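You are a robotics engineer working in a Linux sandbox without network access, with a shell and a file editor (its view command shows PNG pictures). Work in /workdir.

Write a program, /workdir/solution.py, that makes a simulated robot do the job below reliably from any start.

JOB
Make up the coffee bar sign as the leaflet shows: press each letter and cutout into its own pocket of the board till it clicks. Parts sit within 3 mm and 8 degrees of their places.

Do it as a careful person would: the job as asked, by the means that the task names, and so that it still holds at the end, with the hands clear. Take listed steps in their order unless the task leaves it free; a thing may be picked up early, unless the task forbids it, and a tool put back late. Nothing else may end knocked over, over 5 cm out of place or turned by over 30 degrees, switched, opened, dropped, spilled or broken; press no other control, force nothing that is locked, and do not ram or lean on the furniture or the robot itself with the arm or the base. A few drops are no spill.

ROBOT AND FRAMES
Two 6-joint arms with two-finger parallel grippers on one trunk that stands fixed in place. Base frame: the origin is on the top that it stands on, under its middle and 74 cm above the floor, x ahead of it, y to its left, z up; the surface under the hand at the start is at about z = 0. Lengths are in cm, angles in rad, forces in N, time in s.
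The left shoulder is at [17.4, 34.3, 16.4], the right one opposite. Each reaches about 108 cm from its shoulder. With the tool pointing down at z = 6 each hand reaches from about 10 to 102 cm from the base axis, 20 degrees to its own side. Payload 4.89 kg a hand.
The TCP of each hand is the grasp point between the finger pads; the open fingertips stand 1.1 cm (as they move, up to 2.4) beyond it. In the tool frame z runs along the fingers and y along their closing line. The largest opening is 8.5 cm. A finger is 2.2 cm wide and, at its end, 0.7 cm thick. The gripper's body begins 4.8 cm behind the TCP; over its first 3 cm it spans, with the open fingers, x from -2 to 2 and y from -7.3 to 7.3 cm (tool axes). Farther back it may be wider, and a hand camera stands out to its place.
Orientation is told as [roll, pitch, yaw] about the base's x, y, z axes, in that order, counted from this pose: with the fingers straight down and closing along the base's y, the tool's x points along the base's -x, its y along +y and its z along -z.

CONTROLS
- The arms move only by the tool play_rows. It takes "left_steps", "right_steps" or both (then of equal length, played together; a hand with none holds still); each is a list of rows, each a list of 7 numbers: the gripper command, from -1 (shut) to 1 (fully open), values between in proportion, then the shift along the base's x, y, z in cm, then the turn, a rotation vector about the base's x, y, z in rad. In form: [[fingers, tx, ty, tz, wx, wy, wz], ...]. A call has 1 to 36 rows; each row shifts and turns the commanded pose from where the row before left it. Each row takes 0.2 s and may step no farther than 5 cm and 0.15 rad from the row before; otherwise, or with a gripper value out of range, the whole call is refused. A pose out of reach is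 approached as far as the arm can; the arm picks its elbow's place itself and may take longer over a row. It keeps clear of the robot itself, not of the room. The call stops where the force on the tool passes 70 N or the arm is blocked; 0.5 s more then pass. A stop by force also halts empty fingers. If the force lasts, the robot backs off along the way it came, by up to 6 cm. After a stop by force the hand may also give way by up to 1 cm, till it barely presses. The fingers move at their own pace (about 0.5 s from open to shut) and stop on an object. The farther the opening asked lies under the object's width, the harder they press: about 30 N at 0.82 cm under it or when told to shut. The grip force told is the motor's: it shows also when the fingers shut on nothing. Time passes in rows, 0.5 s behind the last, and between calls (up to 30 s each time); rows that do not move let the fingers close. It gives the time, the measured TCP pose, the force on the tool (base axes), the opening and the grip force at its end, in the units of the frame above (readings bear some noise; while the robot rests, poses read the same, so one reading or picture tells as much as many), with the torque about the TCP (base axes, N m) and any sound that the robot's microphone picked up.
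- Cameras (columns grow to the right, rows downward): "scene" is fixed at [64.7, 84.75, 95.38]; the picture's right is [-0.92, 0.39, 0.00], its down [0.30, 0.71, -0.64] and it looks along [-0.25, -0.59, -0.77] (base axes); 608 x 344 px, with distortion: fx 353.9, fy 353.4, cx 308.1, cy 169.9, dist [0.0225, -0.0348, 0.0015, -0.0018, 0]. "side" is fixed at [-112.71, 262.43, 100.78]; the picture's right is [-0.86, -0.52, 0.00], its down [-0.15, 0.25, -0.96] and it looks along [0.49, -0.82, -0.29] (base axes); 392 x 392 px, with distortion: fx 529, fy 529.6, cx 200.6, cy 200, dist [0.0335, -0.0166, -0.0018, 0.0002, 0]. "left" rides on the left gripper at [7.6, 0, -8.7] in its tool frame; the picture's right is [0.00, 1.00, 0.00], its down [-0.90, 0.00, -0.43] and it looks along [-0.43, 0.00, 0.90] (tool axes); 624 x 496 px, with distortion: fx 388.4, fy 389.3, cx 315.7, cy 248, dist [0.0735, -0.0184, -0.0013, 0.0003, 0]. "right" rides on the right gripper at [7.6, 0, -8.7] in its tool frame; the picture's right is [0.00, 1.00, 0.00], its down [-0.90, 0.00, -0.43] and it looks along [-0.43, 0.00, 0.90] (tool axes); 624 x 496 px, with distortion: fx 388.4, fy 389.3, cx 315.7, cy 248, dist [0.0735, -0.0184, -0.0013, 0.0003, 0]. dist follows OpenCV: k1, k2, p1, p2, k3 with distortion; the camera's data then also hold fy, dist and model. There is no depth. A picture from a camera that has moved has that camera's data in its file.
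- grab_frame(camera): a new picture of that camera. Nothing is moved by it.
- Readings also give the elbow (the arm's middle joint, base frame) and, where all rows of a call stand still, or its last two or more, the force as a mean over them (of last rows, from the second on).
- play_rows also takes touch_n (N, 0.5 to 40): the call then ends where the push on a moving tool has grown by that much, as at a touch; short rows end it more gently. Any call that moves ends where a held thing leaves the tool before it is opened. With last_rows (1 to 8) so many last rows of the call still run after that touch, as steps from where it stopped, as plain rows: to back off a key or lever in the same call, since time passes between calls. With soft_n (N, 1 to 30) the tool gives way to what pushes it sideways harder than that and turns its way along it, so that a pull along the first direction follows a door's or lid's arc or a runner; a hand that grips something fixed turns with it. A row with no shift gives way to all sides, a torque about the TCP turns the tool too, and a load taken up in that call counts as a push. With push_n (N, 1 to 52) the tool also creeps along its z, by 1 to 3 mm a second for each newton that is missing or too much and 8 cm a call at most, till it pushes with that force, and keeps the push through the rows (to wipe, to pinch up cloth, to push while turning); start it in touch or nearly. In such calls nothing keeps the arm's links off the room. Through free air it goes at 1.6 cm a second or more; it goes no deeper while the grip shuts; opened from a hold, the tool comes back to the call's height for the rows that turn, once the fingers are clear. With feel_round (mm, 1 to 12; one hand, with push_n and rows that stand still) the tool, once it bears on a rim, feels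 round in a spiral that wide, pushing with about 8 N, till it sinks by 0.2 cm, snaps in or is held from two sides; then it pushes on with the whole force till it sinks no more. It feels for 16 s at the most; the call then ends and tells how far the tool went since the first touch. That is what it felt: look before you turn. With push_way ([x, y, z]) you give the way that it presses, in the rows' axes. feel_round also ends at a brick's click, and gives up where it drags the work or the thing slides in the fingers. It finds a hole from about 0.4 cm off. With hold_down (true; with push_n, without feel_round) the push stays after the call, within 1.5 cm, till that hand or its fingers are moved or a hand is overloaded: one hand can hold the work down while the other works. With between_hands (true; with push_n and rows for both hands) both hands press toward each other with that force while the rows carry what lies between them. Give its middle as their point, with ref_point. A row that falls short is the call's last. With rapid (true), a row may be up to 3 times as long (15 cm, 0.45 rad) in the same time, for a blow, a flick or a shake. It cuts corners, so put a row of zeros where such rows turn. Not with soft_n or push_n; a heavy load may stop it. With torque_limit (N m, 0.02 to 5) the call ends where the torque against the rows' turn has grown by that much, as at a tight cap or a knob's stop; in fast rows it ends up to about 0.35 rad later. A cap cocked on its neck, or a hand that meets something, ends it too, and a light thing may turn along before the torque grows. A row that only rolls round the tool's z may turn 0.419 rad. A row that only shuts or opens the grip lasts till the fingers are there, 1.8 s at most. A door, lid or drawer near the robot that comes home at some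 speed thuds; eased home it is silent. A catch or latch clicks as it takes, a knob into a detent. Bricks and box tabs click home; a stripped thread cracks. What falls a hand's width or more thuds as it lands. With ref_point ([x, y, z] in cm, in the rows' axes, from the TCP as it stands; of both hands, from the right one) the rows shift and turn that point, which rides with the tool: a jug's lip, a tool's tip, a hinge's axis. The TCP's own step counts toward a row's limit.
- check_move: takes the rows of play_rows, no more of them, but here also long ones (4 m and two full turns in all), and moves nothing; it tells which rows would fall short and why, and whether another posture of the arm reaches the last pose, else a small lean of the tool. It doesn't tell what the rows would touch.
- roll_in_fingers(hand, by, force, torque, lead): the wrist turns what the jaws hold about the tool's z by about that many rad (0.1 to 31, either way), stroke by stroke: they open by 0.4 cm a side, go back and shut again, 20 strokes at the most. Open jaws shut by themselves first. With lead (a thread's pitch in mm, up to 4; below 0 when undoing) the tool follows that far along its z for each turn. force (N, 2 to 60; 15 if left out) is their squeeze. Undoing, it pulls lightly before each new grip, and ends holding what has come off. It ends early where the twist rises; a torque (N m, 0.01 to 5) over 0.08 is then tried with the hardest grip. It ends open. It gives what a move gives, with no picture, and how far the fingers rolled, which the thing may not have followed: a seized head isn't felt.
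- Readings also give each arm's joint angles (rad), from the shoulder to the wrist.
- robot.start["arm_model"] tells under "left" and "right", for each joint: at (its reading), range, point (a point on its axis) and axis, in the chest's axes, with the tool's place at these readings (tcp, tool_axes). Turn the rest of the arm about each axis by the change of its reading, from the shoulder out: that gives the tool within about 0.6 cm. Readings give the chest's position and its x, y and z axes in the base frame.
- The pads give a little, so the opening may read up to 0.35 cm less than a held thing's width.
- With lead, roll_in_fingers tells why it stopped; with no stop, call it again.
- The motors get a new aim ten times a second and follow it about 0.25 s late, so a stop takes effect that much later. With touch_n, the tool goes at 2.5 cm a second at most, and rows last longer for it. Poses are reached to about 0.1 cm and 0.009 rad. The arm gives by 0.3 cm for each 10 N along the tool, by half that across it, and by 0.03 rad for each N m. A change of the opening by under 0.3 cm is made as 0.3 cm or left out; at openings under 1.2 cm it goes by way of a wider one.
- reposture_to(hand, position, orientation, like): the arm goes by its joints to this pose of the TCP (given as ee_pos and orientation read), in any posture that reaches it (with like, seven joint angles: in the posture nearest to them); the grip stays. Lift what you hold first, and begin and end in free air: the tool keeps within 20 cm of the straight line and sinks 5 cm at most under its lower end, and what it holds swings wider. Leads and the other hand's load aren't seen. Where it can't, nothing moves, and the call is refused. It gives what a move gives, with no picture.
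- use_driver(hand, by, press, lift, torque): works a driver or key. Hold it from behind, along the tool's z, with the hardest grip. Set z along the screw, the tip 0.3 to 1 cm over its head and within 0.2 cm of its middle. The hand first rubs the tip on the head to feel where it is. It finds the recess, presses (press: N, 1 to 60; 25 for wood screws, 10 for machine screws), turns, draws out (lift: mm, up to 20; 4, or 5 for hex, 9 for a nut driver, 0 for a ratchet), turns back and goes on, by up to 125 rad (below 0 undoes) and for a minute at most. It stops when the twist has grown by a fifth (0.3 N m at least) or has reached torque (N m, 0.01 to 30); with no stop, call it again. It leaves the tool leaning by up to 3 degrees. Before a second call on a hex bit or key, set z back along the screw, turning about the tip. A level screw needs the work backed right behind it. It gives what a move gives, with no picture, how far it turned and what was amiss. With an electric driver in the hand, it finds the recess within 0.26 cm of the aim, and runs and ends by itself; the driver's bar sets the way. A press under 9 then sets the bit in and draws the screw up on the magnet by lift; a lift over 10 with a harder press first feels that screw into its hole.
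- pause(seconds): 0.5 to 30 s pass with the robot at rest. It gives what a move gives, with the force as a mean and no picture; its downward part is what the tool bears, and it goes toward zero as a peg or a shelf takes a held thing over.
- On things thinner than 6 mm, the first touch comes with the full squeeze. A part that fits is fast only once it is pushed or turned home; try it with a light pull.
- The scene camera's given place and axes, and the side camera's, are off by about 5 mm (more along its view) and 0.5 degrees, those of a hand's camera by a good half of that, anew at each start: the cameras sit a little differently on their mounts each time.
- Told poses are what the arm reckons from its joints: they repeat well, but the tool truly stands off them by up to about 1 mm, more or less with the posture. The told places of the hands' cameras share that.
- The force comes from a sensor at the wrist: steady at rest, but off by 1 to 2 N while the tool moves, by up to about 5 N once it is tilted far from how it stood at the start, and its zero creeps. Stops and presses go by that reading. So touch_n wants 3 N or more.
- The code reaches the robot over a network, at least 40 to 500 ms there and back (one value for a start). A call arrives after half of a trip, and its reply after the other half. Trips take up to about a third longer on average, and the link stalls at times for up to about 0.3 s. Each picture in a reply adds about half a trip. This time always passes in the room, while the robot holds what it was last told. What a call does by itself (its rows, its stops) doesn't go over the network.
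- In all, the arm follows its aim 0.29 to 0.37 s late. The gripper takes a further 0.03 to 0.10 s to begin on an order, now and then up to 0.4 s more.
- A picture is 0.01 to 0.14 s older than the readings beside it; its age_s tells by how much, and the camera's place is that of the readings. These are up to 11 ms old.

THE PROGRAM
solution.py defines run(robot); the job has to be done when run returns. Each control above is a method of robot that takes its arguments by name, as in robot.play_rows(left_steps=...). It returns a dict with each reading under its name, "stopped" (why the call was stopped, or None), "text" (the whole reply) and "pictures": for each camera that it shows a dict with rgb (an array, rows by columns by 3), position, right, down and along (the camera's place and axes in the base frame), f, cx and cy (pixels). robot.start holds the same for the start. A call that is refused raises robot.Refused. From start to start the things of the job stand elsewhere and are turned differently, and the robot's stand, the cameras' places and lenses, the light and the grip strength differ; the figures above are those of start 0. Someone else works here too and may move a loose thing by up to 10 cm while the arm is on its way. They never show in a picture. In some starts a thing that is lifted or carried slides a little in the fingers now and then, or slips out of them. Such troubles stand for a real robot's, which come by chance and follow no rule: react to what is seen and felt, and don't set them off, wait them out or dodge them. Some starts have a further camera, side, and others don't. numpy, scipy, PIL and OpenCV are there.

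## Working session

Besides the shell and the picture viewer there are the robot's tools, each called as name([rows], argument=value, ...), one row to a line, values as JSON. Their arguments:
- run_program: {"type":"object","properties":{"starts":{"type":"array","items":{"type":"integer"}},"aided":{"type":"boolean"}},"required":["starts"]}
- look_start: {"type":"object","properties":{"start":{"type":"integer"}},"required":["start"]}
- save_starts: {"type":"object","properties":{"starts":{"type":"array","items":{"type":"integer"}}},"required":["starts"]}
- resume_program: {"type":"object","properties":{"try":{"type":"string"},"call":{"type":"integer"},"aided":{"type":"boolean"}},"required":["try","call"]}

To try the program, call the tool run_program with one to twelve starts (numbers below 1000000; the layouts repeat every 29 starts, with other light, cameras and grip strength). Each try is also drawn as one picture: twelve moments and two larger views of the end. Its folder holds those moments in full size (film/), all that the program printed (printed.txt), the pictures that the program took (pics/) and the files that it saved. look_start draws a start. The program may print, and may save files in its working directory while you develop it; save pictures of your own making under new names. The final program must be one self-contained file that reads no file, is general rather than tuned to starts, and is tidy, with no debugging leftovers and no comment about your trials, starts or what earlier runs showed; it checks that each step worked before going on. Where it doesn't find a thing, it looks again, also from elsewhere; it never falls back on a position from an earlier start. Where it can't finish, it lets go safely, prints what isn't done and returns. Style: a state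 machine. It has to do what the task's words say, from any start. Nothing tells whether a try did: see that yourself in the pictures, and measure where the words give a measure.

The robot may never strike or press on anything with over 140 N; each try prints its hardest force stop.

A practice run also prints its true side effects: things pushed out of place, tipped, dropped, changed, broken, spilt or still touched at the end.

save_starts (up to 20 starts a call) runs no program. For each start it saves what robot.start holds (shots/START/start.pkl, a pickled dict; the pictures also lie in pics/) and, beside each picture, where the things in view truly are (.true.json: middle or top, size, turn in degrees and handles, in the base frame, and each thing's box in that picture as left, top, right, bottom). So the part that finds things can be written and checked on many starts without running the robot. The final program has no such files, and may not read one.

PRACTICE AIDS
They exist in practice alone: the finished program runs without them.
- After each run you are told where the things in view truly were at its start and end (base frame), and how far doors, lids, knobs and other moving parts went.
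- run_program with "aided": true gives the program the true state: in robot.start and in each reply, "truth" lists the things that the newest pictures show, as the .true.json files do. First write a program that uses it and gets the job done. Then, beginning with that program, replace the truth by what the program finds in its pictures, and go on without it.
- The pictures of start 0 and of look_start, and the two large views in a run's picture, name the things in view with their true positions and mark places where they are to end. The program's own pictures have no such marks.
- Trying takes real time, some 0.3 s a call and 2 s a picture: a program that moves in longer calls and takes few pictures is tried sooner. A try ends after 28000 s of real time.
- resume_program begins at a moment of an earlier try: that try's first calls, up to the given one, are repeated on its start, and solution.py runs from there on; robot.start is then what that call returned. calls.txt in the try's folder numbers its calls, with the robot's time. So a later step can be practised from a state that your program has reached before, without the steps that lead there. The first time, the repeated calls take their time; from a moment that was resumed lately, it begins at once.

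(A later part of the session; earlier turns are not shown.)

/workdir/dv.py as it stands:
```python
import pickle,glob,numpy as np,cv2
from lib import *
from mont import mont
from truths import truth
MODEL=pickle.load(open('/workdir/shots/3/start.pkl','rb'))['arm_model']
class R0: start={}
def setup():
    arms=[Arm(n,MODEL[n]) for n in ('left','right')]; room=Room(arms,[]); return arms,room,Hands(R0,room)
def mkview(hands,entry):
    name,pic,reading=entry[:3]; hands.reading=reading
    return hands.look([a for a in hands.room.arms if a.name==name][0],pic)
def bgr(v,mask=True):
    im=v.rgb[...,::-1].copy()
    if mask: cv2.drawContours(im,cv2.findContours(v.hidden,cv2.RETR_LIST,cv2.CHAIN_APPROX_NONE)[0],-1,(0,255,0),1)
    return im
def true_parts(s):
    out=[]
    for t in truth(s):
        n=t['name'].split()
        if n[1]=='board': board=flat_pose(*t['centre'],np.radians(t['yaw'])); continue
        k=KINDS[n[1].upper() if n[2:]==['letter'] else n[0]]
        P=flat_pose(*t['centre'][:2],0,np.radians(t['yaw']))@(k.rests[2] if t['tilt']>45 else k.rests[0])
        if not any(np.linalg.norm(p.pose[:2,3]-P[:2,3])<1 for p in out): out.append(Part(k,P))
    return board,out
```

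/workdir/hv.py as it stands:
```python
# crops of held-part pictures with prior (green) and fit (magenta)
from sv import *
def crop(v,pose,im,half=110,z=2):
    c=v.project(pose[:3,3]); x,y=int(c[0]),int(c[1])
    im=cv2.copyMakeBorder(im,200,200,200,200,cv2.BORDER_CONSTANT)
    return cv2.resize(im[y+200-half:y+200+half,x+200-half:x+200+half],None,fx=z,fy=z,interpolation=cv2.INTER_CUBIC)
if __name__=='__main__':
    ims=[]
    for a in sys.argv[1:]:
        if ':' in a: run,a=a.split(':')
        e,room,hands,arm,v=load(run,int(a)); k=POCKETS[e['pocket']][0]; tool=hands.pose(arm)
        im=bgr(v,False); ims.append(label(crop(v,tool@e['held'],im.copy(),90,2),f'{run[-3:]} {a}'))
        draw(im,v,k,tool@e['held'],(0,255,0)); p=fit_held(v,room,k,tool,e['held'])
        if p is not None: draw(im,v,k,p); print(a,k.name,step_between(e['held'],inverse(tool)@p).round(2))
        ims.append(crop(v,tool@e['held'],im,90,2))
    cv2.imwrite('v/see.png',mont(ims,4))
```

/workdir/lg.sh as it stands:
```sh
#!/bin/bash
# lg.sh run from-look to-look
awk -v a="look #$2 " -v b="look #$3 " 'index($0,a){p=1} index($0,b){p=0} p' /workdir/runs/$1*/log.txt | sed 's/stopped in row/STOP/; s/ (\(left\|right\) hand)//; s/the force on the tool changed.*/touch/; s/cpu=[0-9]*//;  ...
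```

View /workdir/v/see.png

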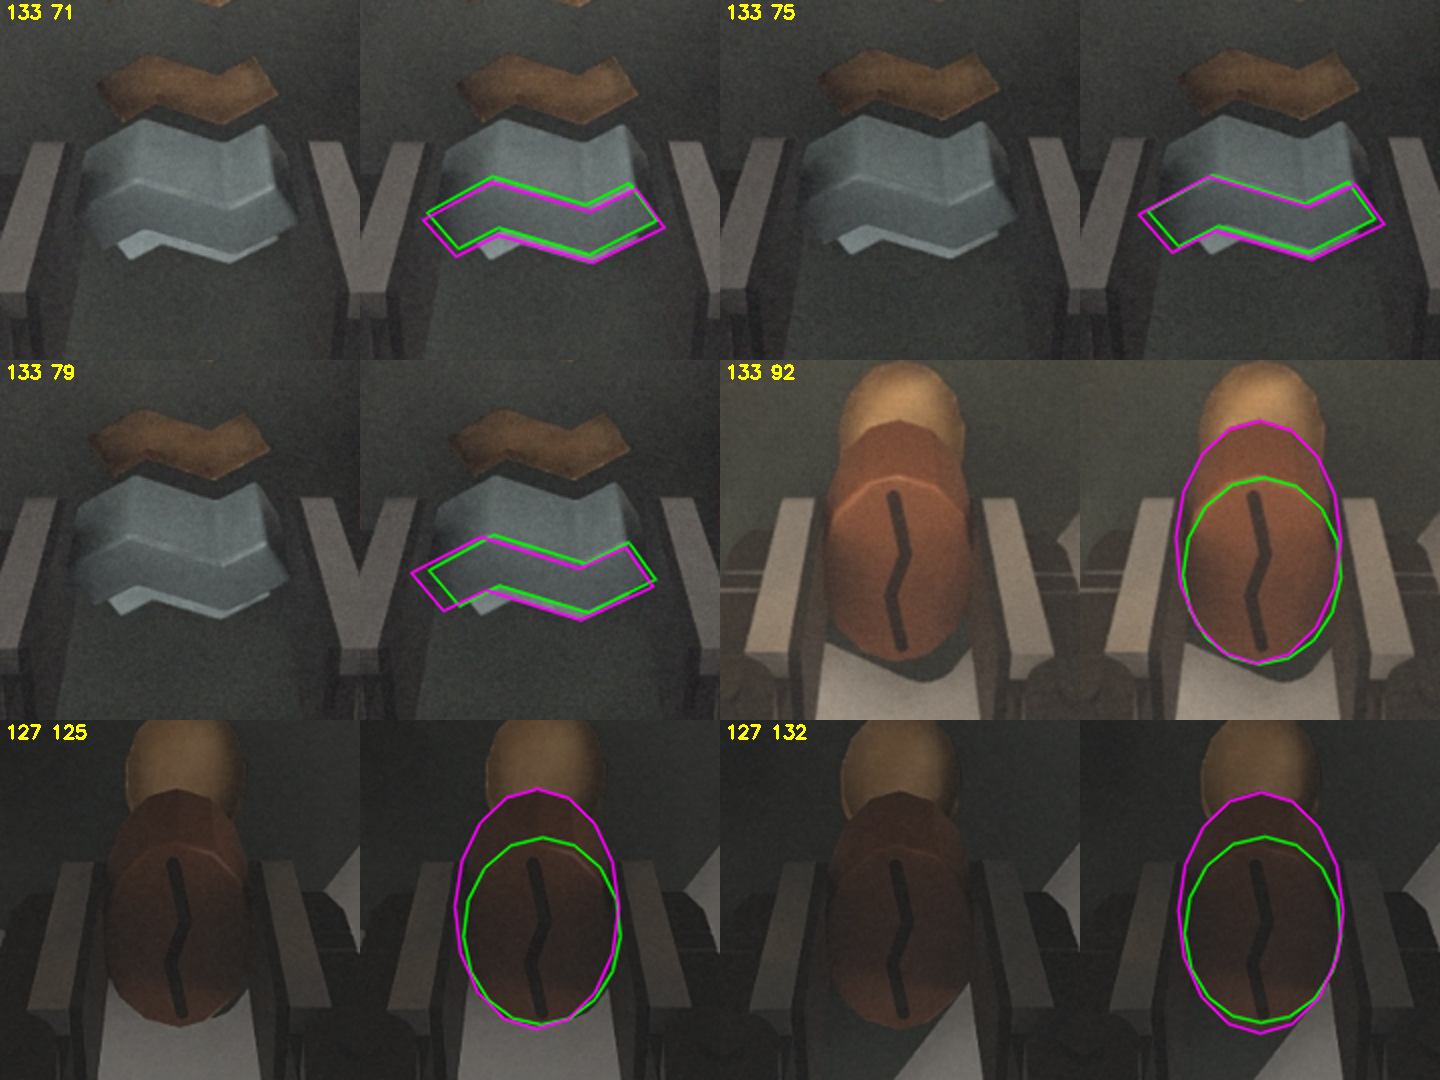

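```bash
cd /workdir && python hv.py 014_start127:50 62 014_start116:46 014_start126:104; ./lg.sh 014_start127 48 70 200
```

```text
50 cup [ 0.29 -0.01  0.67  0.04  0.08 -0.02]
62 saucer [ 0.02 -0.03 -0.    0.    0.01 -0.01]
46 cup [ 0.03 -0.08  0.31 -0.   -0.06 -0.  ]
104 steam [-0.17 -0.07  0.    0.    0.01  0.  ]
   look #48 left
      note_parts cup:0.88@[42.9,43.1] saucer:0.72@[39.9,34.0]z[0.0,1.0,0.0,0.5]
approach [9 cup] 
take [9 cup]  w=3.8 op=5.6 pocket=9 tilt=15
   play l n=15 {'touch_n': 6} t=384.9 at [43.0,44.24,3.23] F=[0.5,0.6,-0.1] op=5.61  
   look #49 left
      near fit [-0.006,-0.021,-0.024,0.002,0.008,-0.0] 0.84 88
   play l n=1  t=387.1 at [42.99,44.25,3.26] F=[1.1,0.5,-0.6] op=3.81  
carry [9 cup] 
   play l n=3  t=388.5 at [42.94,44.19,7.85] F=[0.9,0.8,-1.1] op=3.81  
   play l n=13  t=391.9 at [14.38,22.56,7.77] F=[0.7,-0.5,-0.7] op=3.81  
align [9 cup] 
   look #50 left
      near fit [0.46,-0.043,-0.125,0.016,-0.014,0.048] 0.48 39
      fit_held [0.293,-0.011,0.67,0.037,0.078,-0.015]
      fit_board [-0.002,0.026,0.011,0.001,-0.0,0.005] 0.87 184
insert [9 cup] 
   play l n=4 {'touch_n': 6} t=394.0 at [14.56,22.57,6.65] F=[-0.1,-0.6,-0.2] op=3.81 off [0.042,-0.041,1.405,-0.005,0.001,-0.003]  
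   play l n=12 {'touch_n': 4} t=396.1 at [14.59,22.56,5.67] F=[-0.3,-0.6,-0.1] op=3.81 off [0.072,-0.051,0.425,-0.003,0.001,-0.004] STOP 7: touch
   play l n=6 {'push_n': 22.0,'push_way': [0,0,-1],'feel_round': 4} t=399.1 at [14.47,22.61,4.96] F=[-0.6,-1.0,1.0] op=3.81 off [-0.048,-0.001,-0.285,0.004,0.01,-0.007] STOP 6: it sank and bears again
       {'stopped': 'STOP 6: it sank and bears again,or is held from two sides; the commanded pose is now the measured one','the left tool went since the first touch': [-0.11,0.03,-0.72],'heard': 'snap
release [9 cup] 
   play l n=1  t=400.2 at [14.47,22.61,4.95] F=[0.0,-0.5,-0.2] op=4.59  
   play l n=1  t=401.2 at [14.48,22.6,6.87] F=[0.0,-0.6,-0.8] op=4.59  
choose [9 cup] 
approach [10 saucer] 
   play l n=20  t=407.1 at [39.87,33.97,9.88] F=[0.7,-0.3,0.0] op=7.41  
   look #51 left
      note_parts saucer:0.79@[40.0,34.0]z[-0.0,1.0,0.0,0.5]
approach [10 saucer] 
take [10 saucer]  w=5.6 op=7.4 pocket=None tilt=0
   play l n=16 {'touch_n': 6} t=413.0 at [39.93,34.04,2.9] F=[0.4,-0.2,0.1] op=7.41  
   look #52 left
      near fit [0.012,0.019,0.005,-0.001,-0.004,-0.0] 0.73 65
   play l n=1  t=414.4 at [40.0,33.95,3.45] F=[2.7,1.6,2.0] op=1.21 STOP 1: the force on the tool passed its limit at 70  
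       {'stopped': 'STOP 1: the force on the tool passed its limit at 70 N (the readings are from after the stop); the commanded pose is now the measured one','stops so far': '1,the hardest at 70 N','
lost_hold [10 saucer] 
!!! SETBACK saucer the part slipped from the fingers
   play l n=1  t=416.2 at [39.94,34.07,3.24] F=[0.2,-0.2,-0.3] op=7.44  
   play l n=3  t=417.6 at [39.88,34.03,7.01] F=[0.6,0.0,-0.5] op=7.44  
   play l n=5  t=419.4 at [38.94,34.45,20.96] F=[0.1,0.1,-0.4] op=8.53  
   look #53 left
      note_parts saucer:0.70@[40.8,35.4]z[-0.0,1.0,0.0,0.5]
choose [10 saucer] 
approach [10 saucer] 
   play l n=4  t=422.7 at [40.85,35.37,9.82] F=[0.5,0.0,0.1] op=7.41  
   look #54 left
      note_parts saucer:0.79@[40.9,35.4]z[0.0,1.0,0.0,0.5]
approach [10 saucer] 
take [10 saucer]  w=5.6 op=7.4 pocket=None tilt=0
   play l n=15 {'touch_n': 6} t=428.2 at [40.86,35.37,2.85] F=[0.4,-0.1,0.1] op=7.41  
   look #55 left
      near fit [0.012,0.014,0.009,-0.002,-0.006,0.004] 0.78 69
   play l n=1  t=430.4 at [40.85,35.37,2.87] F=[0.3,0.1,0.3] op=5.61  
carry [10 saucer] 
   play l n=3  t=431.8 at [40.83,35.38,7.49] F=[0.1,-0.4,0.2] op=5.61  
   play l n=3  t=433.2 at [36.01,40.67,7.35] F=[0.4,-0.2,0.0] op=5.61  
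set_down [10 saucer] 
   look #56 left
      near fit [0.081,-0.061,-0.061,0.021,0.035,-0.006] 0.86 76
      fit_held [-0.101,-0.013,0.059,-0.0,0.041,0.007]
      note_parts 
   play l n=15 {'touch_n': 4} t=437.6 at [35.86,40.84,2.89] F=[0.4,0.1,1.0] op=5.61 STOP 15: touch
   play l n=1  t=438.8 at [35.86,40.84,2.89] F=[-0.1,0.2,0.3] op=6.45  
   play l n=2  t=440.0 at [35.86,40.81,6.31] F=[0.7,-0.1,-0.7] op=6.45  
approach [10 saucer] 
   play l n=9  t=443.3 at [37.39,39.94,9.4] F=[0.4,-0.7,-1.6] op=7.44  
   look #57 left
      note_parts steam:0.78@[21.7,71.2] saucer:0.73@[35.9,40.8]z[-0.0,1.0,-0.0,0.4]
approach [10 saucer] 
take [10 saucer]  w=5.6 op=7.4 pocket=None tilt=55
   play l n=15 {'touch_n': 6} t=448.2 at [37.35,40.02,2.43] F=[0.5,-0.9,-0.6] op=7.44  
   look #58 left
      near fit [-0.046,0.045,-0.076,-0.001,-0.001,-0.004] 0.94 83
   play l n=1  t=450.3 at [37.35,40.02,2.44] F=[0.5,-0.9,-0.6] op=5.61  
carry [10 saucer] 
   play l n=3  t=451.7 at [37.33,40.03,7.16] F=[0.8,-0.9,-1.8] op=5.61  
   play l n=22  t=457.0 at [35.96,38.73,7.06] F=[0.7,-0.3,0.2] op=5.61  
set_down [10 saucer] 
   look #59 left
      near fit [0.085,-0.103,-0.263,-0.007,0.002,-0.005] 0.80 71
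      fit_held [0.235,-0.086,0.157,0.001,0.007,0.005]
      note_parts 
   play l n=15 {'touch_n': 4} t=461.4 at [36.01,38.76,2.79] F=[0.5,-0.6,0.6] op=5.61 STOP 15: touch
   play l n=1  t=462.6 at [36.01,38.76,2.79] F=[0.2,-0.3,0.5] op=6.45  
   play l n=2  t=463.8 at [35.99,38.76,6.53] F=[0.6,-0.2,-0.5] op=6.48  
approach [10 saucer] 
   play l n=4  t=465.8 at [36.16,39.79,9.92] F=[-0.1,-0.1,-0.2] op=7.47  
   look #60 left
      note_parts bean:0.74@[47.2,68.4] saucer:0.84@[36.1,40.7]
approach [10 saucer] 
take [10 saucer]  w=5.6 op=7.4 pocket=10 tilt=16
   play l n=16 {'touch_n': 6} t=470.6 at [36.04,39.82,2.88] F=[0.0,0.0,0.4] op=7.44  
   look #61 left
      near fit [0.007,0.063,0.06,-0.003,0.002,0.001] 0.90 80
   play l n=1  t=472.7 at [36.04,39.8,2.91] F=[0.1,-0.7,3.3] op=5.61  
carry [10 saucer] 
   play l n=3  t=474.1 at [35.99,39.82,7.46] F=[0.1,-0.5,-0.6] op=5.61  
   play l n=8  t=476.5 at [13.88,24.94,7.44] F=[0.4,-0.3,0.0] op=5.61  
align [10 saucer] 
   look #62 left
      near fit [0.029,-0.016,-0.003,-0.011,-0.003,0.006] 0.82 50
      fit_held [0.016,-0.029,-0.002,0.001,0.011,-0.007]
      fit_board [0.006,-0.057,0.0,0.001,-0.001,-0.002] 0.83 116
insert [10 saucer] 
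   play l n=5 {'touch_n': 6} t=478.7 at [13.84,24.79,5.78] F=[0.1,-0.4,0.3] op=5.61 off [0.032,-0.06,1.474,-0.0,-0.003,-0.001]  
   play l n=12 {'touch_n': 4} t=481.0 at [13.86,24.9,4.7] F=[0.2,-0.7,1.5] op=5.61 off [0.052,0.05,0.394,-0.0,-0.003,-0.001] STOP 8: touch
   play l n=6 {'push_n': 22.0,'push_way': [0,0,-1],'feel_round': 4} t=489.8 at [14.08,25.1,4.0] F=[0.2,-0.3,1.6] op=5.61 off [0.272,0.25,-0.306,0.002,0.001,-0.005] STOP 6: it sank and bears again,or i
       {'stopped': 'STOP 6: it sank and bears again,or is held from two sides; the commanded pose is now the measured one','the left tool went since the first touch': [0.21,0.22,-0.69],'stops so far':
release [10 saucer] 
   play l n=1  t=491.0 at [14.08,25.1,3.99] F=[-0.4,-0.3,0.5] op=6.48  
   play l n=2  t=492.2 at [14.08,25.11,6.44] F=[-0.2,-0.9,0.0] op=6.48  
press_home [10 saucer] 
   play l n=1  t=493.3 at [14.07,25.1,6.81] F=[-0.1,-0.4,-0.2] op=3.75  
   play l n=2  t=494.5 at [13.95,24.96,7.75] F=[0.2,0.0,-0.1] op=3.75  
   play l n=13 {'touch_n': 4} t=498.1 at [13.98,24.78,5.39] F=[0.1,-0.9,1.3] op=3.75 STOP 13: touch
   play l n=6 {'push_n': 32.0,'push_way': [0,0,-1]} t=500.7 at [14.14,24.7,5.35] F=[-0.3,2.2,31.6] op=3.6  
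   play l n=1  t=501.7 at [13.97,24.77,5.38] F=[0.2,-0.7,0.6] op=3.81 STOP 1: the held thing left the tool; the commanded p 
       {'stopped': 'STOP 1: the held thing left the tool; the commanded pose is now the measured one','stops so far': '1,the hardest at 70 N','stopped in row 1 (left hand)': 'the held thing left the t
   play l n=2  t=502.9 at [13.94,24.81,7.41] F=[0.4,-0.5,-0.4] op=3.81  
!!! SETBACK saucer the part did not click
choose [10 saucer] 
approach [10 saucer] 
search [10 saucer] 
   play l n=5  t=504.7 at [13.89,24.6,22.23] F=[0.2,-0.3,0.3] op=8.53  
   look #63 left
      note_parts saucer:0.40@[14.2,25.7]
approach [10 saucer] 
!!! SETBACK saucer no hand can bring the part to its pocket
choose [10 saucer] 
approach [10 saucer] 
search [10 saucer] 
   play l n=2  t=506.8 at [14.32,24.61,22.73] F=[0.0,-0.1,-0.3] op=8.53  
   look #64 left
      note_parts saucer:0.39@[14.1,25.7]
approach [10 saucer] 
!!! SETBACK saucer no hand can bring the part to its pocket
choose [10 saucer] 
approach [10 saucer] 
search [10 saucer] 
   play l n=2  t=509.2 at [14.04,24.53,22.71] F=[0.1,-0.2,-0.3] op=8.53  
   look #65 left
      note_parts saucer:0.39@[14.1,25.7]
approach [10 saucer] 
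!!! SETBACK saucer no hand can bring the part to its pocket
choose [10 saucer] 
approach [10 saucer] 
search [10 saucer] 
   play l n=2  t=511.5 at [14.17,24.58,22.69] F=[0.0,-0.2,0.1] op=8.53  
   look #66 left
      note_parts saucer:0.39@[14.2,25.7]
approach [10 saucer] 
!!! SETBACK saucer no hand can bring the part to its pocket
choose [10 saucer] 
approach [10 saucer] 
search [10 saucer] 
   play l n=2  t=513.9 at [14.17,24.59,22.82] F=[0.2,-0.1,0.1] op=8.53  
   look #67 left
      note_parts saucer:0.39@[14.2,25.7]
approach [10 saucer] 
!!! SETBACK saucer no hand can bring the part to its pocket
choose [10 saucer] 
approach [11 steam] 
   play l n=21  t=520.7 at [26.24,0.71,10.19] F=[0.0,0.0,0.2] op=5.42  
   look #68 left
      note_parts steam:0.89@[26.2,0.6]
approach [11 steam] 
take [11 steam]  w=3.6 op=5.4 pocket=11 tilt=1
   play l n=16 {'touch_n': 6} t=525.5 at [26.21,0.58,3.19] F=[0.1,0.0,0.1] op=5.39  
   look #69 left
      near fit [0.038,-0.007,-0.016,-0.009,-0.004,-0.008] 0.86 56
   play l n=1  t=527.6 at [26.22,0.57,3.22] F=[0.2,-0.4,0.6] op=3.63  
carry [11 steam] 
   play l n=3  t=529.0 at [26.19,0.67,7.73] F=[0.4,-0.2,-0.5] op=3.63  
   play l n=9  t=531.6 at [16.59,16.68,7.59] F=[0.4,-0.5,0.2] op=3.63  
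align [11 steam] 
```

View /workdir/v/see.png

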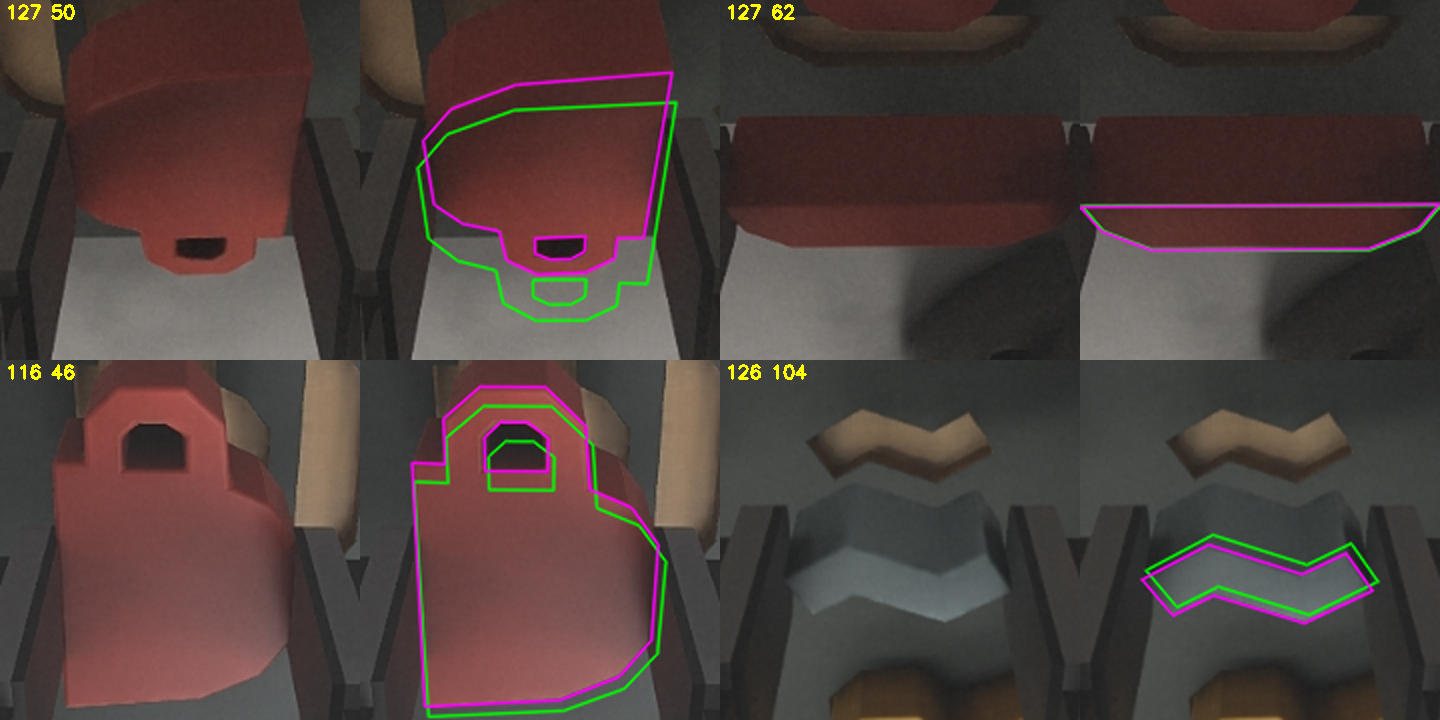

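```bash
cd /workdir && awk '/look #62 /{p=1} /look #63 /{p=0} p' runs/014_start127/log.txt | grep -i "feel_round\|{'stopped" | cut -c1-600; cat runs/*/log.txt | grep -o "'heard': '[^']*'" | sort | uniq -c; grep -h "play" runs/01[04]*/log.txt | sed 's/.*op=[0-9.]* *//; s/off \[[^]]*\]//; s/stopped in row[^:]*:.*  *\(snap\|thud\|click\)/\1/' | grep -v "^ *$" | grep -iv "stopped in" | sort | uniq -c | sort -rn | head; ./lg.sh 014_start127 78 90 200 | head -90
```

```text
   play l n=6 {'push_n': 22.0, 'push_way': [0, 0, -1], 'feel_round': 4} t=489.8 at [14.08, 25.1, 4.0] F=[0.2, -0.3, 1.6] op=5.61 off [0.272, 0.25, -0.306, 0.002, 0.001, -0.005] stopped in row 6 (left hand): it sank and bears again, or is held from two  
       {'stopped': 'stopped in row 6 (left hand): it sank and bears again, or is held from two sides; the commanded pose is now the measured one', 'the left tool went since the first touch': [0.21, 0.22, -0.69], 'stops so far': '1, the hardest at 70 N', 'stopped in row 6 (left hand)': 'it sank and bears again, or is held from two sides; the commanded pose is now the measured one'}
       {'stopped': 'stopped in row 1 (left hand): the held thing left the tool; the commanded pose is now the measured one', 'stops so far': '1, the hardest at 70 N', 'stopped in row 1 (left hand)': 'the held thing left the tool; the commanded pose is now the measured one'}
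      5 'heard': 'snap'
     62   snap
      7 snap
      5  snap
      1   pop
   look #78 left
      near fit [-0.053,-0.046,-0.011,-0.011,-0.002,-0.008] 0.87 56
   play l n=1  t=596.9 at [21.08,-4.2,3.2] F=[0.4,-0.6,0.4] op=3.63  
carry [12 steam] 
   play l n=3  t=598.2 at [21.07,-4.16,8.22] F=[0.1,-0.2,-0.1] op=3.63  
   play l n=13  t=601.6 at [13.93,16.75,8.11] F=[0.4,-0.2,0.3] op=3.63  
align [12 steam] 
   look #79 left
      near fit [0.093,0.009,0.019,-0.0,-0.001,-0.028] 0.76 45
      fit_held [-0.092,0.015,-0.018,0.0,-0.001,0.028]
      fit_board [-0.02,-0.008,0.002,0.0,0.001,-0.001] 0.85 312
insert [12 steam] 
   play l n=6 {'touch_n': 6} t=604.1 at [13.81,16.87,5.92] F=[0.3,0.0,0.4] op=3.63 off [0.02,0.027,1.386,-0.001,0.002,-0.003]  
   play l n=12 {'touch_n': 4} t=606.2 at [13.75,16.83,4.99] F=[0.1,0.2,0.6] op=3.63 off [-0.04,-0.013,0.456,-0.001,0.002,-0.003] STOP 7: touch
   play l n=6 {'push_n': 22.0,'push_way': [0,0,-1],'feel_round': 4} t=613.7 at [13.62,16.93,4.19] F=[0.6,-0.8,1.3] op=2.91 off [-0.17,0.087,-0.344,0.013,-0.001,0.006] STOP 6: it sank and bears again,o
       {'stopped': 'STOP 6: it sank and bears again,or is held from two sides; the commanded pose is now the measured one','the left tool went since the first touch': [-0.14,0.11,-0.8],'stops so far':
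release [12 steam] 
   play l n=1  t=614.9 at [13.62,16.94,4.18] F=[0.1,-0.4,0.2] op=4.4  
   play l n=2  t=616.0 at [13.59,16.97,7.27] F=[-0.1,-0.4,-0.2] op=4.4  
press_home [12 steam] 
   play l n=2  t=617.4 at [13.94,16.79,7.59] F=[0.0,0.1,-0.1] op=1.8  
   play l n=12 {'touch_n': 4} t=620.5 at [13.98,16.8,5.65] F=[0.2,-0.4,0.5] op=1.8 STOP 12: touch
   play l n=6 {'push_n': 32.0,'push_way': [0,0,-1]} t=623.1 at [14.08,16.69,5.62] F=[-5.7,3.7,33.2] op=1.67  
   play l n=1  t=624.0 at [14.0,16.84,5.75] F=[0.8,-0.4,0.0] op=1.83 STOP 1: the held thing left the tool; the commanded p 
       {'stopped': 'STOP 1: the held thing left the tool; the commanded pose is now the measured one','stops so far': '1,the hardest at 70 N','stopped in row 1 (left hand)': 'the held thing left the t
   play l n=2  t=625.2 at [14.0,16.85,7.77] F=[0.2,-0.1,-0.5] op=1.83  
choose [12 steam] 
approach [13 steam] 
!!! SETBACK steam no hand can bring the part to its pocket
choose [13 steam] 
approach [13 steam] 
search [13 steam] 
   play l n=5  t=634.7 at [16.94,21.57,22.46] F=[0.3,-0.8,-0.2] op=8.53  
   look #80 left
      note_parts steam:0.48@[14.1,16.4]z[-1.0,0.1,0.0,2.5] steam:0.76@[17.7,22.1]z[-1.0,0.1,-0.0,2.5]
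approach [13 steam] 
!!! SETBACK steam no hand can bring the part to its pocket
choose [13 steam] 
approach [13 steam] 
search [13 steam] 
   play l n=4  t=648.2 at [12.96,16.34,22.46] F=[0.6,-0.6,0.2] op=8.53  
   look #81 left
      note_parts steam:0.44@[13.9,16.4]z[-1.0,0.2,-0.2,3.1] steam:0.72@[17.4,22.0]z[-1.0,0.1,-0.0,3.0] saucer:0.41@[13.5,25.8]
approach [13 steam] 
!!! SETBACK steam no hand can bring the part to its pocket
choose [13 steam] 
approach [13 steam] 
search [13 steam] 
   play l n=2  t=671.9 at [12.79,16.46,23.16] F=[0.2,-0.5,0.2] op=8.53  
   look #82 left
      note_parts steam:0.43@[13.9,16.4]z[-1.0,-0.0,0.1,3.1] steam:0.72@[17.4,21.9]z[-1.0,0.2,-0.0,3.1] saucer:0.41@[13.5,25.8]
approach [13 steam] 
   play l n=8  t=676.8 at [15.37,16.12,12.14] F=[0.1,-1.0,-0.5] op=5.39  
   look #83 left
      note_parts 
approach [13 steam] 
   play l n=2  t=680.1 at [15.47,16.06,12.14] F=[-0.3,-0.9,-0.8] op=5.39  
   look #84 left
      note_parts 
approach [13 steam] 
   play l n=2  t=683.5 at [15.47,16.05,12.13] F=[0.1,-1.1,-0.3] op=5.39  
   look #85 left
      note_parts 
approach [13 steam] 
   play l n=2  t=687.0 at [15.53,16.19,12.14] F=[0.0,-1.0,-0.3] op=5.39  
   look #86 left
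      note_parts 
approach [13 steam] 
   play l n=2  t=690.3 at [15.46,16.07,12.13] F=[-0.1,-1.1,-0.3] op=5.39  
   look #87 left
      note_parts 
approach [13 steam] 
   play l n=2  t=693.8 at [15.47,16.08,12.12] F=[0.1,-1.1,-0.9] op=5.39  
   look #88 left
      note_parts 
approach [13 steam] 
   play l n=2  t=696.8 at [15.37,16.14,12.11] F=[0.5,-1.2,-0.5] op=5.39  
   look #89 left
      note_parts 
approach [13 steam] 
   play l n=2  t=700.2 at [15.52,16.19,12.13] F=[-0.1,-1.0,-0.2] op=5.39  
```

```bash
cd /workdir && ls runs/014_start127; grep -n "" runs/014_start127/calls.txt | sed -n 1,3p; python - <<'EOF'
import glob
for f in sorted(glob.glob('/workdir/runs/014_start127/*')): print(f)
EOF
```

```text
calls.txt
film
film.png
log.txt
pics
printed.txt
shots.pkl
solution.py
1:1 1.8 s play_rows
2:2 3.6 s play_rows
3:3 8.2 s play_rows
/workdir/runs/014_start127/calls.txt
/workdir/runs/014_start127/film
/workdir/runs/014_start127/film.png
/workdir/runs/014_start127/log.txt
/workdir/runs/014_start127/pics
/workdir/runs/014_start127/printed.txt
/workdir/runs/014_start127/shots.pkl
/workdir/runs/014_start127/solution.py
```

```bash
cd /workdir && python sv.py 014_start127:62 63 79 80 83 123; grep -n "pop" runs/*/log.txt | cut -c1-220
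```

```text
63 saucer 0.4 [14.2 25.7  2.7] [-0. -0.  1.]
80 steam 0.48 [14.1 16.4  2.5] [-1.   0.1  0. ]
80 steam 0.76 [17.7 22.1  2.5] [-1.   0.1 -0. ]
80 saucer 0.38 [13.7 25.8  2.7] [ 0. -0.  1.]
83 steam 0.55 [14.1 16.4  2.5] [-1.   0.1 -0. ]
83 saucer 0.38 [14.  25.8  2.7] [-0. -0.  1.]
123 bean 0.83 [ 12.3 -10.9   0.9] [0. 0. 1.]
runs/014_start127/log.txt:593:   play l n=1  t=539.9 at [16.71, 16.84, 4.23] F=[1.0, -0.9, 1.6] op=3.63 off [-0.006, 0.014, -0.322, -0.002, -0.008, -0.006]  pop
```

View /workdir/v/see.png

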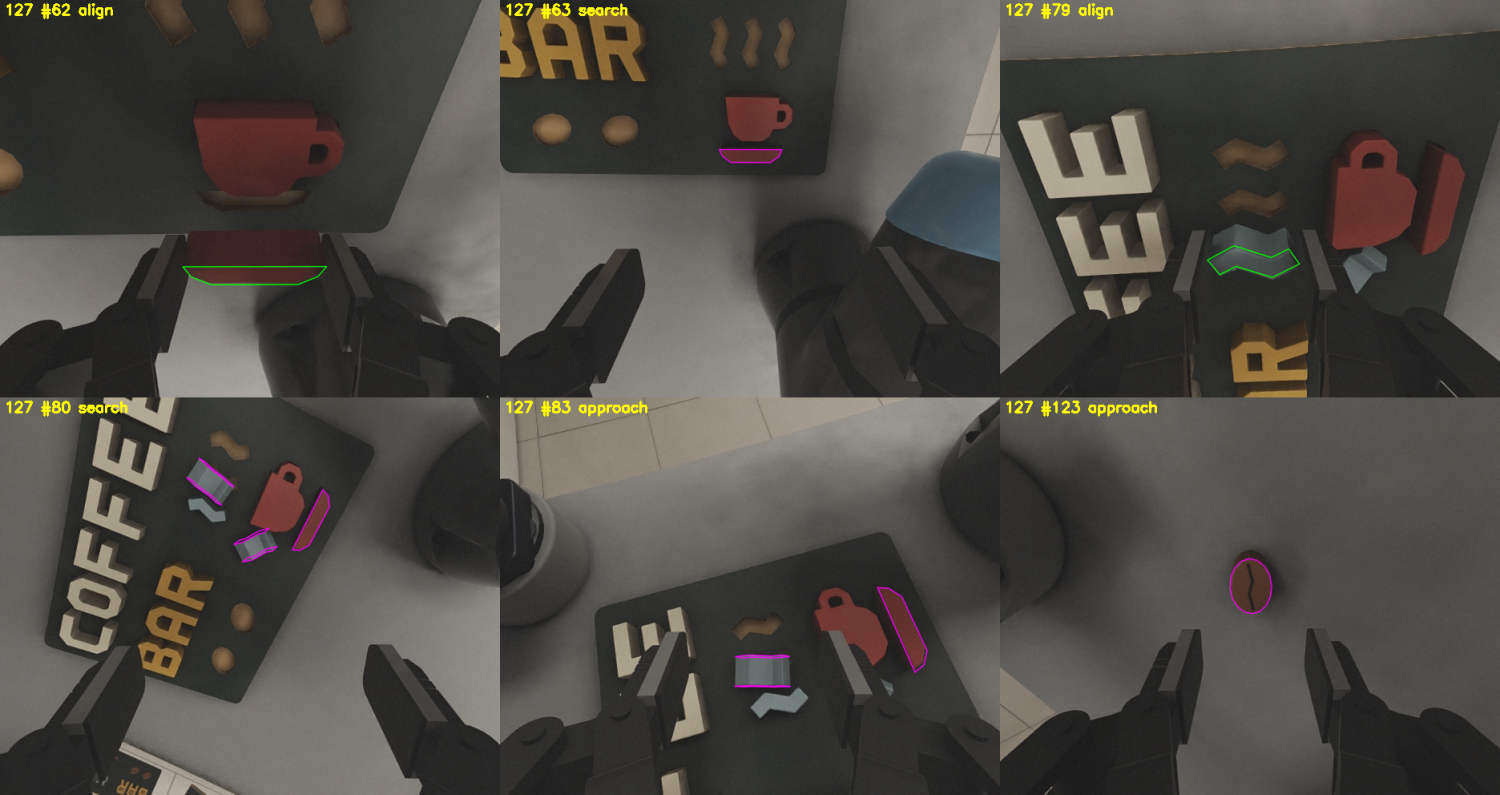

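```bash
cd /workdir && ./lg.sh 014_start127 70 78 260
```

```text
   look #70 left
      near fit [-0.001,-0.072,0.007,0.001,-0.001,-0.013] 0.72 43
      fit_held [-0.003,-0.072,-0.007,-0.001,-0.001,0.013]
      fit_board [0.098,0.083,0.014,-0.001,-0.0,-0.003] 0.84 324
insert [11 steam] 
   play l n=5 {'touch_n': 6} t=534.0 at [16.71,16.8,6.03] F=[-0.1,0.1,0.7] op=3.63 off [-0.006,-0.026,1.478,-0.0,-0.005,-0.008]  
   play l n=12 {'touch_n': 4} t=536.9 at [16.74,16.8,4.64] F=[0.5,-0.4,1.4] op=3.63 off [0.024,-0.026,0.088,-0.0,-0.005,-0.008] STOP 11: touch
   play l n=6 {'push_n': 22.0,'push_way': [0,0,-1]} t=538.9 at [16.78,16.81,4.1] F=[-0.1,1.2,17.3] op=3.63 off [0.064,-0.016,-0.452,-0.002,-0.006,-0.006]  snap
   play l n=1  t=539.9 at [16.71,16.84,4.23] F=[1.0,-0.9,1.6] op=3.63 off [-0.006,0.014,-0.322,-0.002,-0.008,-0.006]  pop
release [11 steam] 
   play l n=1  t=541.1 at [16.72,16.84,4.22] F=[0.4,-0.4,0.2] op=4.43  
   play l n=2  t=542.3 at [16.74,16.83,6.69] F=[0.2,-0.4,0.1] op=4.43  
choose [11 steam] 
approach [12 steam] 
   play l n=20  t=547.5 at [21.61,71.1,10.09] F=[0.3,-0.2,0.2] op=5.42  
   look #71 left
      note_parts steam:0.75@[21.7,71.2]
approach [12 steam] 
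take [12 steam]  w=3.6 op=5.4 pocket=12 tilt=0
   play l n=15 {'touch_n': 6} t=552.0 at [21.66,71.18,3.19] F=[0.3,-0.3,0.6] op=5.42  
   look #72 left
      near fit [-0.065,-0.001,-0.037,-0.002,0.0,0.006] 0.84 55
   play l n=1  t=554.1 at [21.66,71.18,3.19] F=[0.5,-0.4,0.4] op=3.63  
carry [12 steam] 
   play l n=3  t=555.5 at [21.68,71.16,7.77] F=[0.1,-0.5,0.0] op=3.63  
   play l n=20  t=560.2 at [17.22,17.81,7.59] F=[0.3,0.5,0.6] op=0.0 STOP 19: the held thing left the tool; the commanded  
       {'stopped': 'STOP 19: the held thing left the tool; the commanded pose is now the measured one','stops so far': '1,the hardest at 70 N','stopped in row 19 (left hand)': 'the held thing left the tool; the commanded pose is now the measured one'}
lost_hold [12 steam] 
!!! SETBACK steam the part slipped from the fingers
   play l n=1  t=561.6 at [17.24,17.81,7.6] F=[0.6,0.3,0.8] op=5.42  
   play l n=3  t=563.0 at [17.19,17.85,11.54] F=[0.3,-0.4,-0.2] op=5.42  
   play l n=4  t=564.6 at [16.14,17.8,20.94] F=[0.0,-0.2,-0.2] op=8.53  
   look #73 left
      note_parts steam:0.70@[18.0,22.0]z[-1.0,0.1,0.0,2.5] saucer:0.41@[14.0,25.7]
choose [12 steam] 
approach [12 steam] 
   play l n=16  t=571.0 at [8.85,-6.9,10.21] F=[0.3,-0.3,0.4] op=5.42  
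   look #74 left
      note_parts steam:0.85@[8.9,-6.3] bean:0.80@[12.4,-10.9]
approach [12 steam] 
take [12 steam]  w=3.6 op=5.4 pocket=None tilt=15
   play l n=16 {'touch_n': 6} t=576.0 at [8.96,-6.96,3.18] F=[0.5,-0.1,0.4] op=5.42  
   look #75 left
      near fit [0.018,-0.028,-0.039,-0.004,-0.004,-0.004] 0.88 48
   play l n=1  t=578.2 at [8.96,-6.96,3.2] F=[0.0,-0.3,0.9] op=3.63  
carry [12 steam] 
   play l n=3  t=579.6 at [8.93,-6.96,8.22] F=[0.0,-0.6,-0.1] op=3.63  
   play l n=4  t=581.2 at [21.02,-4.76,8.03] F=[-0.1,-0.7,0.6] op=3.63  
set_down [12 steam] 
   look #76 left
      near fit [0.061,-0.022,-0.014,-0.006,0.004,-0.006] 0.80 43
      fit_held [-0.022,0.062,0.008,0.002,-0.006,0.007]
      note_parts 
   play l n=16 {'touch_n': 4} t=585.8 at [20.94,-5.01,3.2] F=[0.1,-0.4,0.9] op=3.63 STOP 15: touch
   play l n=1  t=587.0 at [20.94,-5.0,3.2] F=[0.4,-0.6,0.9] op=4.43  
   play l n=3  t=588.4 at [20.94,-4.99,7.29] F=[0.2,-0.7,-0.3] op=4.43  
approach [12 steam] 
   play l n=3  t=590.2 at [20.99,-4.38,10.25] F=[0.4,0.0,-0.2] op=5.42  
   look #77 left
      note_parts steam:0.87@[21.1,-4.3]
approach [12 steam] 
take [12 steam]  w=3.6 op=5.4 pocket=12 tilt=1
   play l n=16 {'touch_n': 6} t=594.7 at [21.08,-4.2,3.19] F=[0.0,-0.3,0.6] op=5.42  
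```

```bash
cd /workdir && for r in 010_start119 014_start133 014_start127 014_start126 014_start116; do awk -v r=$r '/^insert/{k=$3; n=0; printf "\n%s %s ", r, k; p=1; next} /^(release|align|put_aside|lost_hold|choose)/{p=0} p&&/play/{ s=$0; f=""; if (s~/feel_round/) f="FEEL"; else if (s~/push_n/) f="push"; else if (s~/touch_n.: 4/) f="land"; else if (s~/touch_n/) next; else f="up"; match(s,/off \[[^]]*\]/); split(substr(s,RSTART+5,RLENGTH-6),o,", "); h=(s~/snap/)?"SNAP":""; if (s~/pop/) h="POP"; printf "%s(%.2f,%.2f,%.2f)%s ", f,o[1],o[2],o[3],h }' runs/$r/log.txt; done | cut -c10-
```

```text
119 C] up(-0.03,-0.13,0.83) up(0.02,0.08,0.82) up(0.02,-0.04,0.84) land(-0.00,-0.02,0.08) push(-0.01,0.01,-0.06)SNAP up(-0.01,0.02,-0.06) 
119 O] up(-0.04,-0.02,0.81) up(-0.06,-0.02,0.81) up(0.04,-0.01,0.80) land(0.07,0.01,0.35) push(0.01,-0.01,-0.20)SNAP up(0.01,0.00,-0.20) 
119 F] up(-0.02,0.02,0.81) land(-0.01,-0.01,0.13) push(-0.01,-0.02,-0.11)SNAP up(-0.02,-0.01,-0.10) 
119 F] up(-0.02,0.05,0.79) up(0.00,-0.04,0.76) up(-0.01,0.04,0.86) land(-0.01,-0.03,0.25) push(0.01,-0.07,-0.30)SNAP up(0.00,-0.07,-0.30) 
119 E] land(0.02,-0.03,0.13) push(-0.02,-0.05,-0.09)SNAP up(-0.02,-0.05,-0.08) up(-0.02,-0.05,-0.08) 
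119 E] land(0.02,-0.01,0.13) push(-0.01,-0.01,-0.02)SNAP up(-0.01,-0.01,-0.01) 
119 B] up(-0.05,0.06,0.77) up(0.08,-0.03,0.85) up(-0.04,-0.04,0.83) land(-0.05,-0.05,0.23) push(-0.00,0.00,-0.17)SNAP up(-0.00,0.00,-0.16) 
119 A] up(-0.03,-0.06,0.74) up(0.05,0.04,0.82) up(-0.03,0.03,0.81) land(-0.05,0.02,0.34) push(-0.04,-0.01,-0.19)SNAP up(-0.04,-0.00,-0.19) 
119 R] up(-0.01,0.04,0.80) up(-0.03,-0.08,0.82) up(0.00,0.02,0.79) land(0.01,0.03,0.27) push(0.02,0.03,-0.15) up(0.01,0.02,-0.10) 
119 cup] up(-0.04,-0.05,0.77) up(0.03,0.06,0.85) up(0.06,-0.04,0.73) land(0.04,-0.06,0.29) push(-0.01,-0.10,-0.17)SNAP up(-0.01,-0.10,-0.17) 
119 saucer] up(0.04,0.00,0.86) up(0.06,0.01,0.76) up(-0.08,-0.02,0.80) land(-0.04,-0.03,0.25) push(-0.08,-0.02,-0.48) up(-0.10,-0.04,-0.37) 
119 steam] land(-0.00,-0.03,0.03) push(-0.01,-0.09,-0.38)SNAP up(-0.01,-0.09,-0.38) 
119 steam] up(-0.01,-0.02,0.81) land(-0.03,-0.03,0.11) push(0.01,-0.06,-0.32)SNAP up(0.01,-0.05,-0.33) 
119 steam] up(-0.01,0.03,0.85) up(-0.00,-0.06,0.83) up(-0.02,0.01,0.71) land(-0.00,-0.02,0.11) push(-0.03,-0.08,-0.30)SNAP up(-0.03,-0.07,-0.30) 
119 bean] up(-0.05,0.02,0.81) up(0.03,0.06,0.78) up(-0.03,-0.08,0.77) land(-0.03,-0.08,0.31) push(0.03,-0.06,-0.25)SNAP up(0.03,-0.06,-0.26) 
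119 bean] up(-0.07,0.01,0.76) up(0.04,-0.01,0.85) up(0.04,0.01,0.75) land(0.01,-0.04,0.19) push(0.06,-0.10,-0.41)SNAP up(0.06,-0.10,-0.41) 
133 C] land(0.08,0.01,0.39) FEEL(-0.05,0.06,-0.07)SNAP 
133 O] land(0.05,0.05,0.32) push(0.01,0.04,-0.06)SNAP up(0.01,0.04,-0.05) 
133 F] land(-0.00,0.02,0.30) push(0.01,0.06,-0.10)SNAP up(0.01,0.07,-0.08) 
133 F] land(0.01,-0.02,0.11) push(0.03,-0.02,-0.01)SNAP up(0.01,-0.01,0.01) 
133 E] land(-0.05,0.03,0.13) push(-0.01,0.04,-0.05)SNAP up(-0.01,0.04,-0.04) 
133 E] land(-0.02,-0.03,0.17) push(-0.03,-0.00,0.03)SNAP up(-0.03,-0.00,0.04) 
133 B] land(0.04,0.00,0.07) push(0.02,-0.02,-0.04)SNAP up(0.02,-0.02,-0.04) 
133 A] land(0.01,-0.02,0.04) push(0.04,-0.04,-0.09)SNAP up(0.01,-0.06,-0.09) 
133 R] land(0.03,0.02,0.38) push(0.01,-0.04,0.28) FEEL(-0.25,0.13,-0.21) up(-0.21,0.13,-0.17) 
133 cup] land(0.00,0.03,0.26) push(-0.01,0.10,-0.16)SNAP up(0.01,0.07,-0.16) 
133 saucer] land(-0.02,-0.01,0.33) push(0.03,0.01,0.14) up(0.03,0.01,0.15) 
133 steam] land(0.04,-0.02,0.32) push(0.01,-0.05,-0.10)SNAP up(-0.01,-0.04,-0.10) 
133 steam] land(0.00,0.03,0.10) push(0.02,0.02,-0.06)SNAP up(0.02,0.02,-0.06) 
133 steam] land(0.05,-0.05,0.39) FEEL(-0.01,0.13,-0.12)SNAP 
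133 bean] land(0.03,-0.05,0.03) push(0.03,-0.06,-0.11)SNAP up(0.03,-0.06,-0.10) 
133 bean] land(0.03,-0.02,0.29) push(0.06,-0.07,-0.10)SNAP up(0.06,-0.07,-0.10) 
127 C] land(0.07,0.02,0.06) push(0.07,0.01,-0.22)SNAP up(0.07,0.02,-0.22) 
127 O] land(0.04,-0.05,0.30) push(0.03,-0.02,-0.14)SNAP up(0.03,-0.02,-0.14) 
127 F] land(-0.01,-0.00,0.10) push(0.03,-0.00,-0.16)SNAP up(0.04,-0.00,-0.16) 
127 F] land(0.03,-0.06,0.10) push(0.03,-0.01,-0.18)SNAP up(0.01,-0.00,-0.17) 
127 E] land(0.02,0.02,0.09) push(0.04,0.05,-0.07)SNAP up(0.04,0.05,-0.07) 
127 E] land(0.01,0.03,0.40) FEEL(-0.04,0.02,-0.08)SNAP 
127 B] land(0.07,0.03,0.07) push(0.05,0.04,-0.11)SNAP up(0.05,0.04,-0.11) up(0.05,0.04,-0.11) 
127 A] land(0.05,0.01,0.08) push(0.04,0.02,-0.07)SNAP up(0.03,0.01,-0.06) up(0.03,0.01,-0.06) 
127 R] land(0.08,0.01,0.05) push(0.10,-0.01,-0.25)SNAP up(0.09,-0.01,-0.25) up(0.07,-0.01,-0.24) 
127 cup] land(0.07,-0.05,0.42) FEEL(-0.05,-0.00,-0.28)SNAP 
127 saucer] land(0.05,0.05,0.39) FEEL(0.27,0.25,-0.31) 
127 steam] land(0.02,-0.03,0.09) push(0.06,-0.02,-0.45)SNAP up(-0.01,0.01,-0.32)POP 
127 steam] land(-0.04,-0.01,0.46) FEEL(-0.17,0.09,-0.34) 
127 bean] land(0.05,0.02,0.01) push(0.07,0.04,-0.39)SNAP up(0.02,-0.00,-0.39) 
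127 bean] land(-0.00,-0.03,0.30) push(0.10,0.02,-0.34)SNAP up(0.10,0.03,-0.35) 
126 C] land(0.00,0.04,0.07) push(-0.02,0.04,-0.09)SNAP up(-0.02,0.04,-0.09) 
126 O] land(0.03,-0.01,0.08) push(0.02,0.00,-0.17)SNAP up(0.02,0.01,-0.16) 
126 F] land(0.07,0.02,0.11) push(0.08,0.03,-0.18)SNAP up(0.09,0.03,-0.17) 
126 F] land(0.02,-0.00,0.29) push(0.01,0.01,-0.35)SNAP up(0.02,0.01,-0.34) 
126 E] land(-0.01,0.06,0.09) push(-0.02,0.04,-0.14)SNAP up(-0.02,0.04,-0.14) 
126 E] land(0.04,0.02,0.13) push(0.06,0.01,-0.10)SNAP up(0.06,0.01,-0.10) 
126 B] land(0.01,0.08,0.27) push(0.04,0.04,-0.21)SNAP up(0.04,0.04,-0.21) 
126 A] land(-0.02,0.03,0.25) push(-0.02,0.02,-0.44)SNAP up(-0.02,0.01,-0.44) 
126 R] land(0.03,0.00,0.36) push(0.09,-0.01,-0.36)SNAP up(0.03,-0.02,-0.35) 
126 cup] land(0.07,0.02,0.18) push(0.09,0.01,-0.24)SNAP up(0.06,-0.02,-0.24) 
126 saucer] land(0.01,-0.08,0.12) push(0.07,-0.12,-0.54) up(0.06,-0.11,-0.49) up(0.03,-0.08,-0.48) 
126 steam] land(-0.04,0.04,0.41) FEEL(-0.10,0.01,-0.58)SNAP 
126 steam] land(0.07,0.02,0.04) push(0.13,-0.00,-0.48)SNAP up(0.12,-0.00,-0.48) 
126 bean] land(0.07,-0.02,-0.00) push(0.13,0.02,-0.38)SNAP up(0.11,0.00,-0.38) 
126 bean] land(0.02,-0.03,0.25) push(0.05,-0.02,-0.46)SNAP up(0.05,-0.01,-0.46) up(0.05,-0.01,-0.46) 
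116 C] land(0.04,0.06,0.06) push(0.02,0.07,-0.12)SNAP up(0.01,0.08,-0.12) 
116 O] land(-0.00,-0.00,0.33) push(-0.02,0.07,-0.24)SNAP up(-0.02,0.07,-0.23) 
116 F] land(0.01,0.03,0.29) push(0.03,0.08,-0.23)SNAP up(0.03,0.08,-0.21) 
116 F] land(0.01,-0.01,0.05) push(0.01,-0.01,-0.21)SNAP up(0.01,-0.04,-0.20) 
116 E] land(0.03,-0.01,0.31) push(0.03,-0.03,-0.03)SNAP up(0.04,-0.03,-0.03) 
116 E] land(-0.02,0.05,0.11) push(0.00,0.04,-0.06)SNAP up(-0.01,0.04,-0.06) 
116 B] land(0.04,0.04,0.04) push(0.01,0.08,-0.16)SNAP up(0.01,0.08,-0.16) up(0.01,0.08,-0.16) 
116 A] land(0.00,-0.03,0.30) push(0.01,0.00,-0.11)SNAP up(0.01,0.00,-0.11) up(0.01,0.00,-0.11) 
116 R] land(0.05,0.01,0.29) push(0.07,0.01,0.10) up(0.07,0.01,0.10) 
116 cup] land(0.01,-0.04,0.06) push(0.01,-0.02,-0.18)SNAP up(0.00,-0.02,-0.17) 
116 steam] land(-0.02,0.05,0.44) FEEL(0.20,0.24,-0.55) up(0.20,0.28,-0.44) 
116 steam] land(0.01,-0.06,0.06) push(0.02,-0.04,-0.56)SNAP up(-0.01,-0.04,-0.56) 
116 steam] land(0.02,-0.05,0.07) push(0.04,-0.09,-0.55)SNAP up(0.04,-0.08,-0.55) 
116 bean] land(0.01,0.00,0.31) push(0.07,-0.08,-0.34)SNAP up(-0.01,-0.07,-0.33) 
116 bean] 
```

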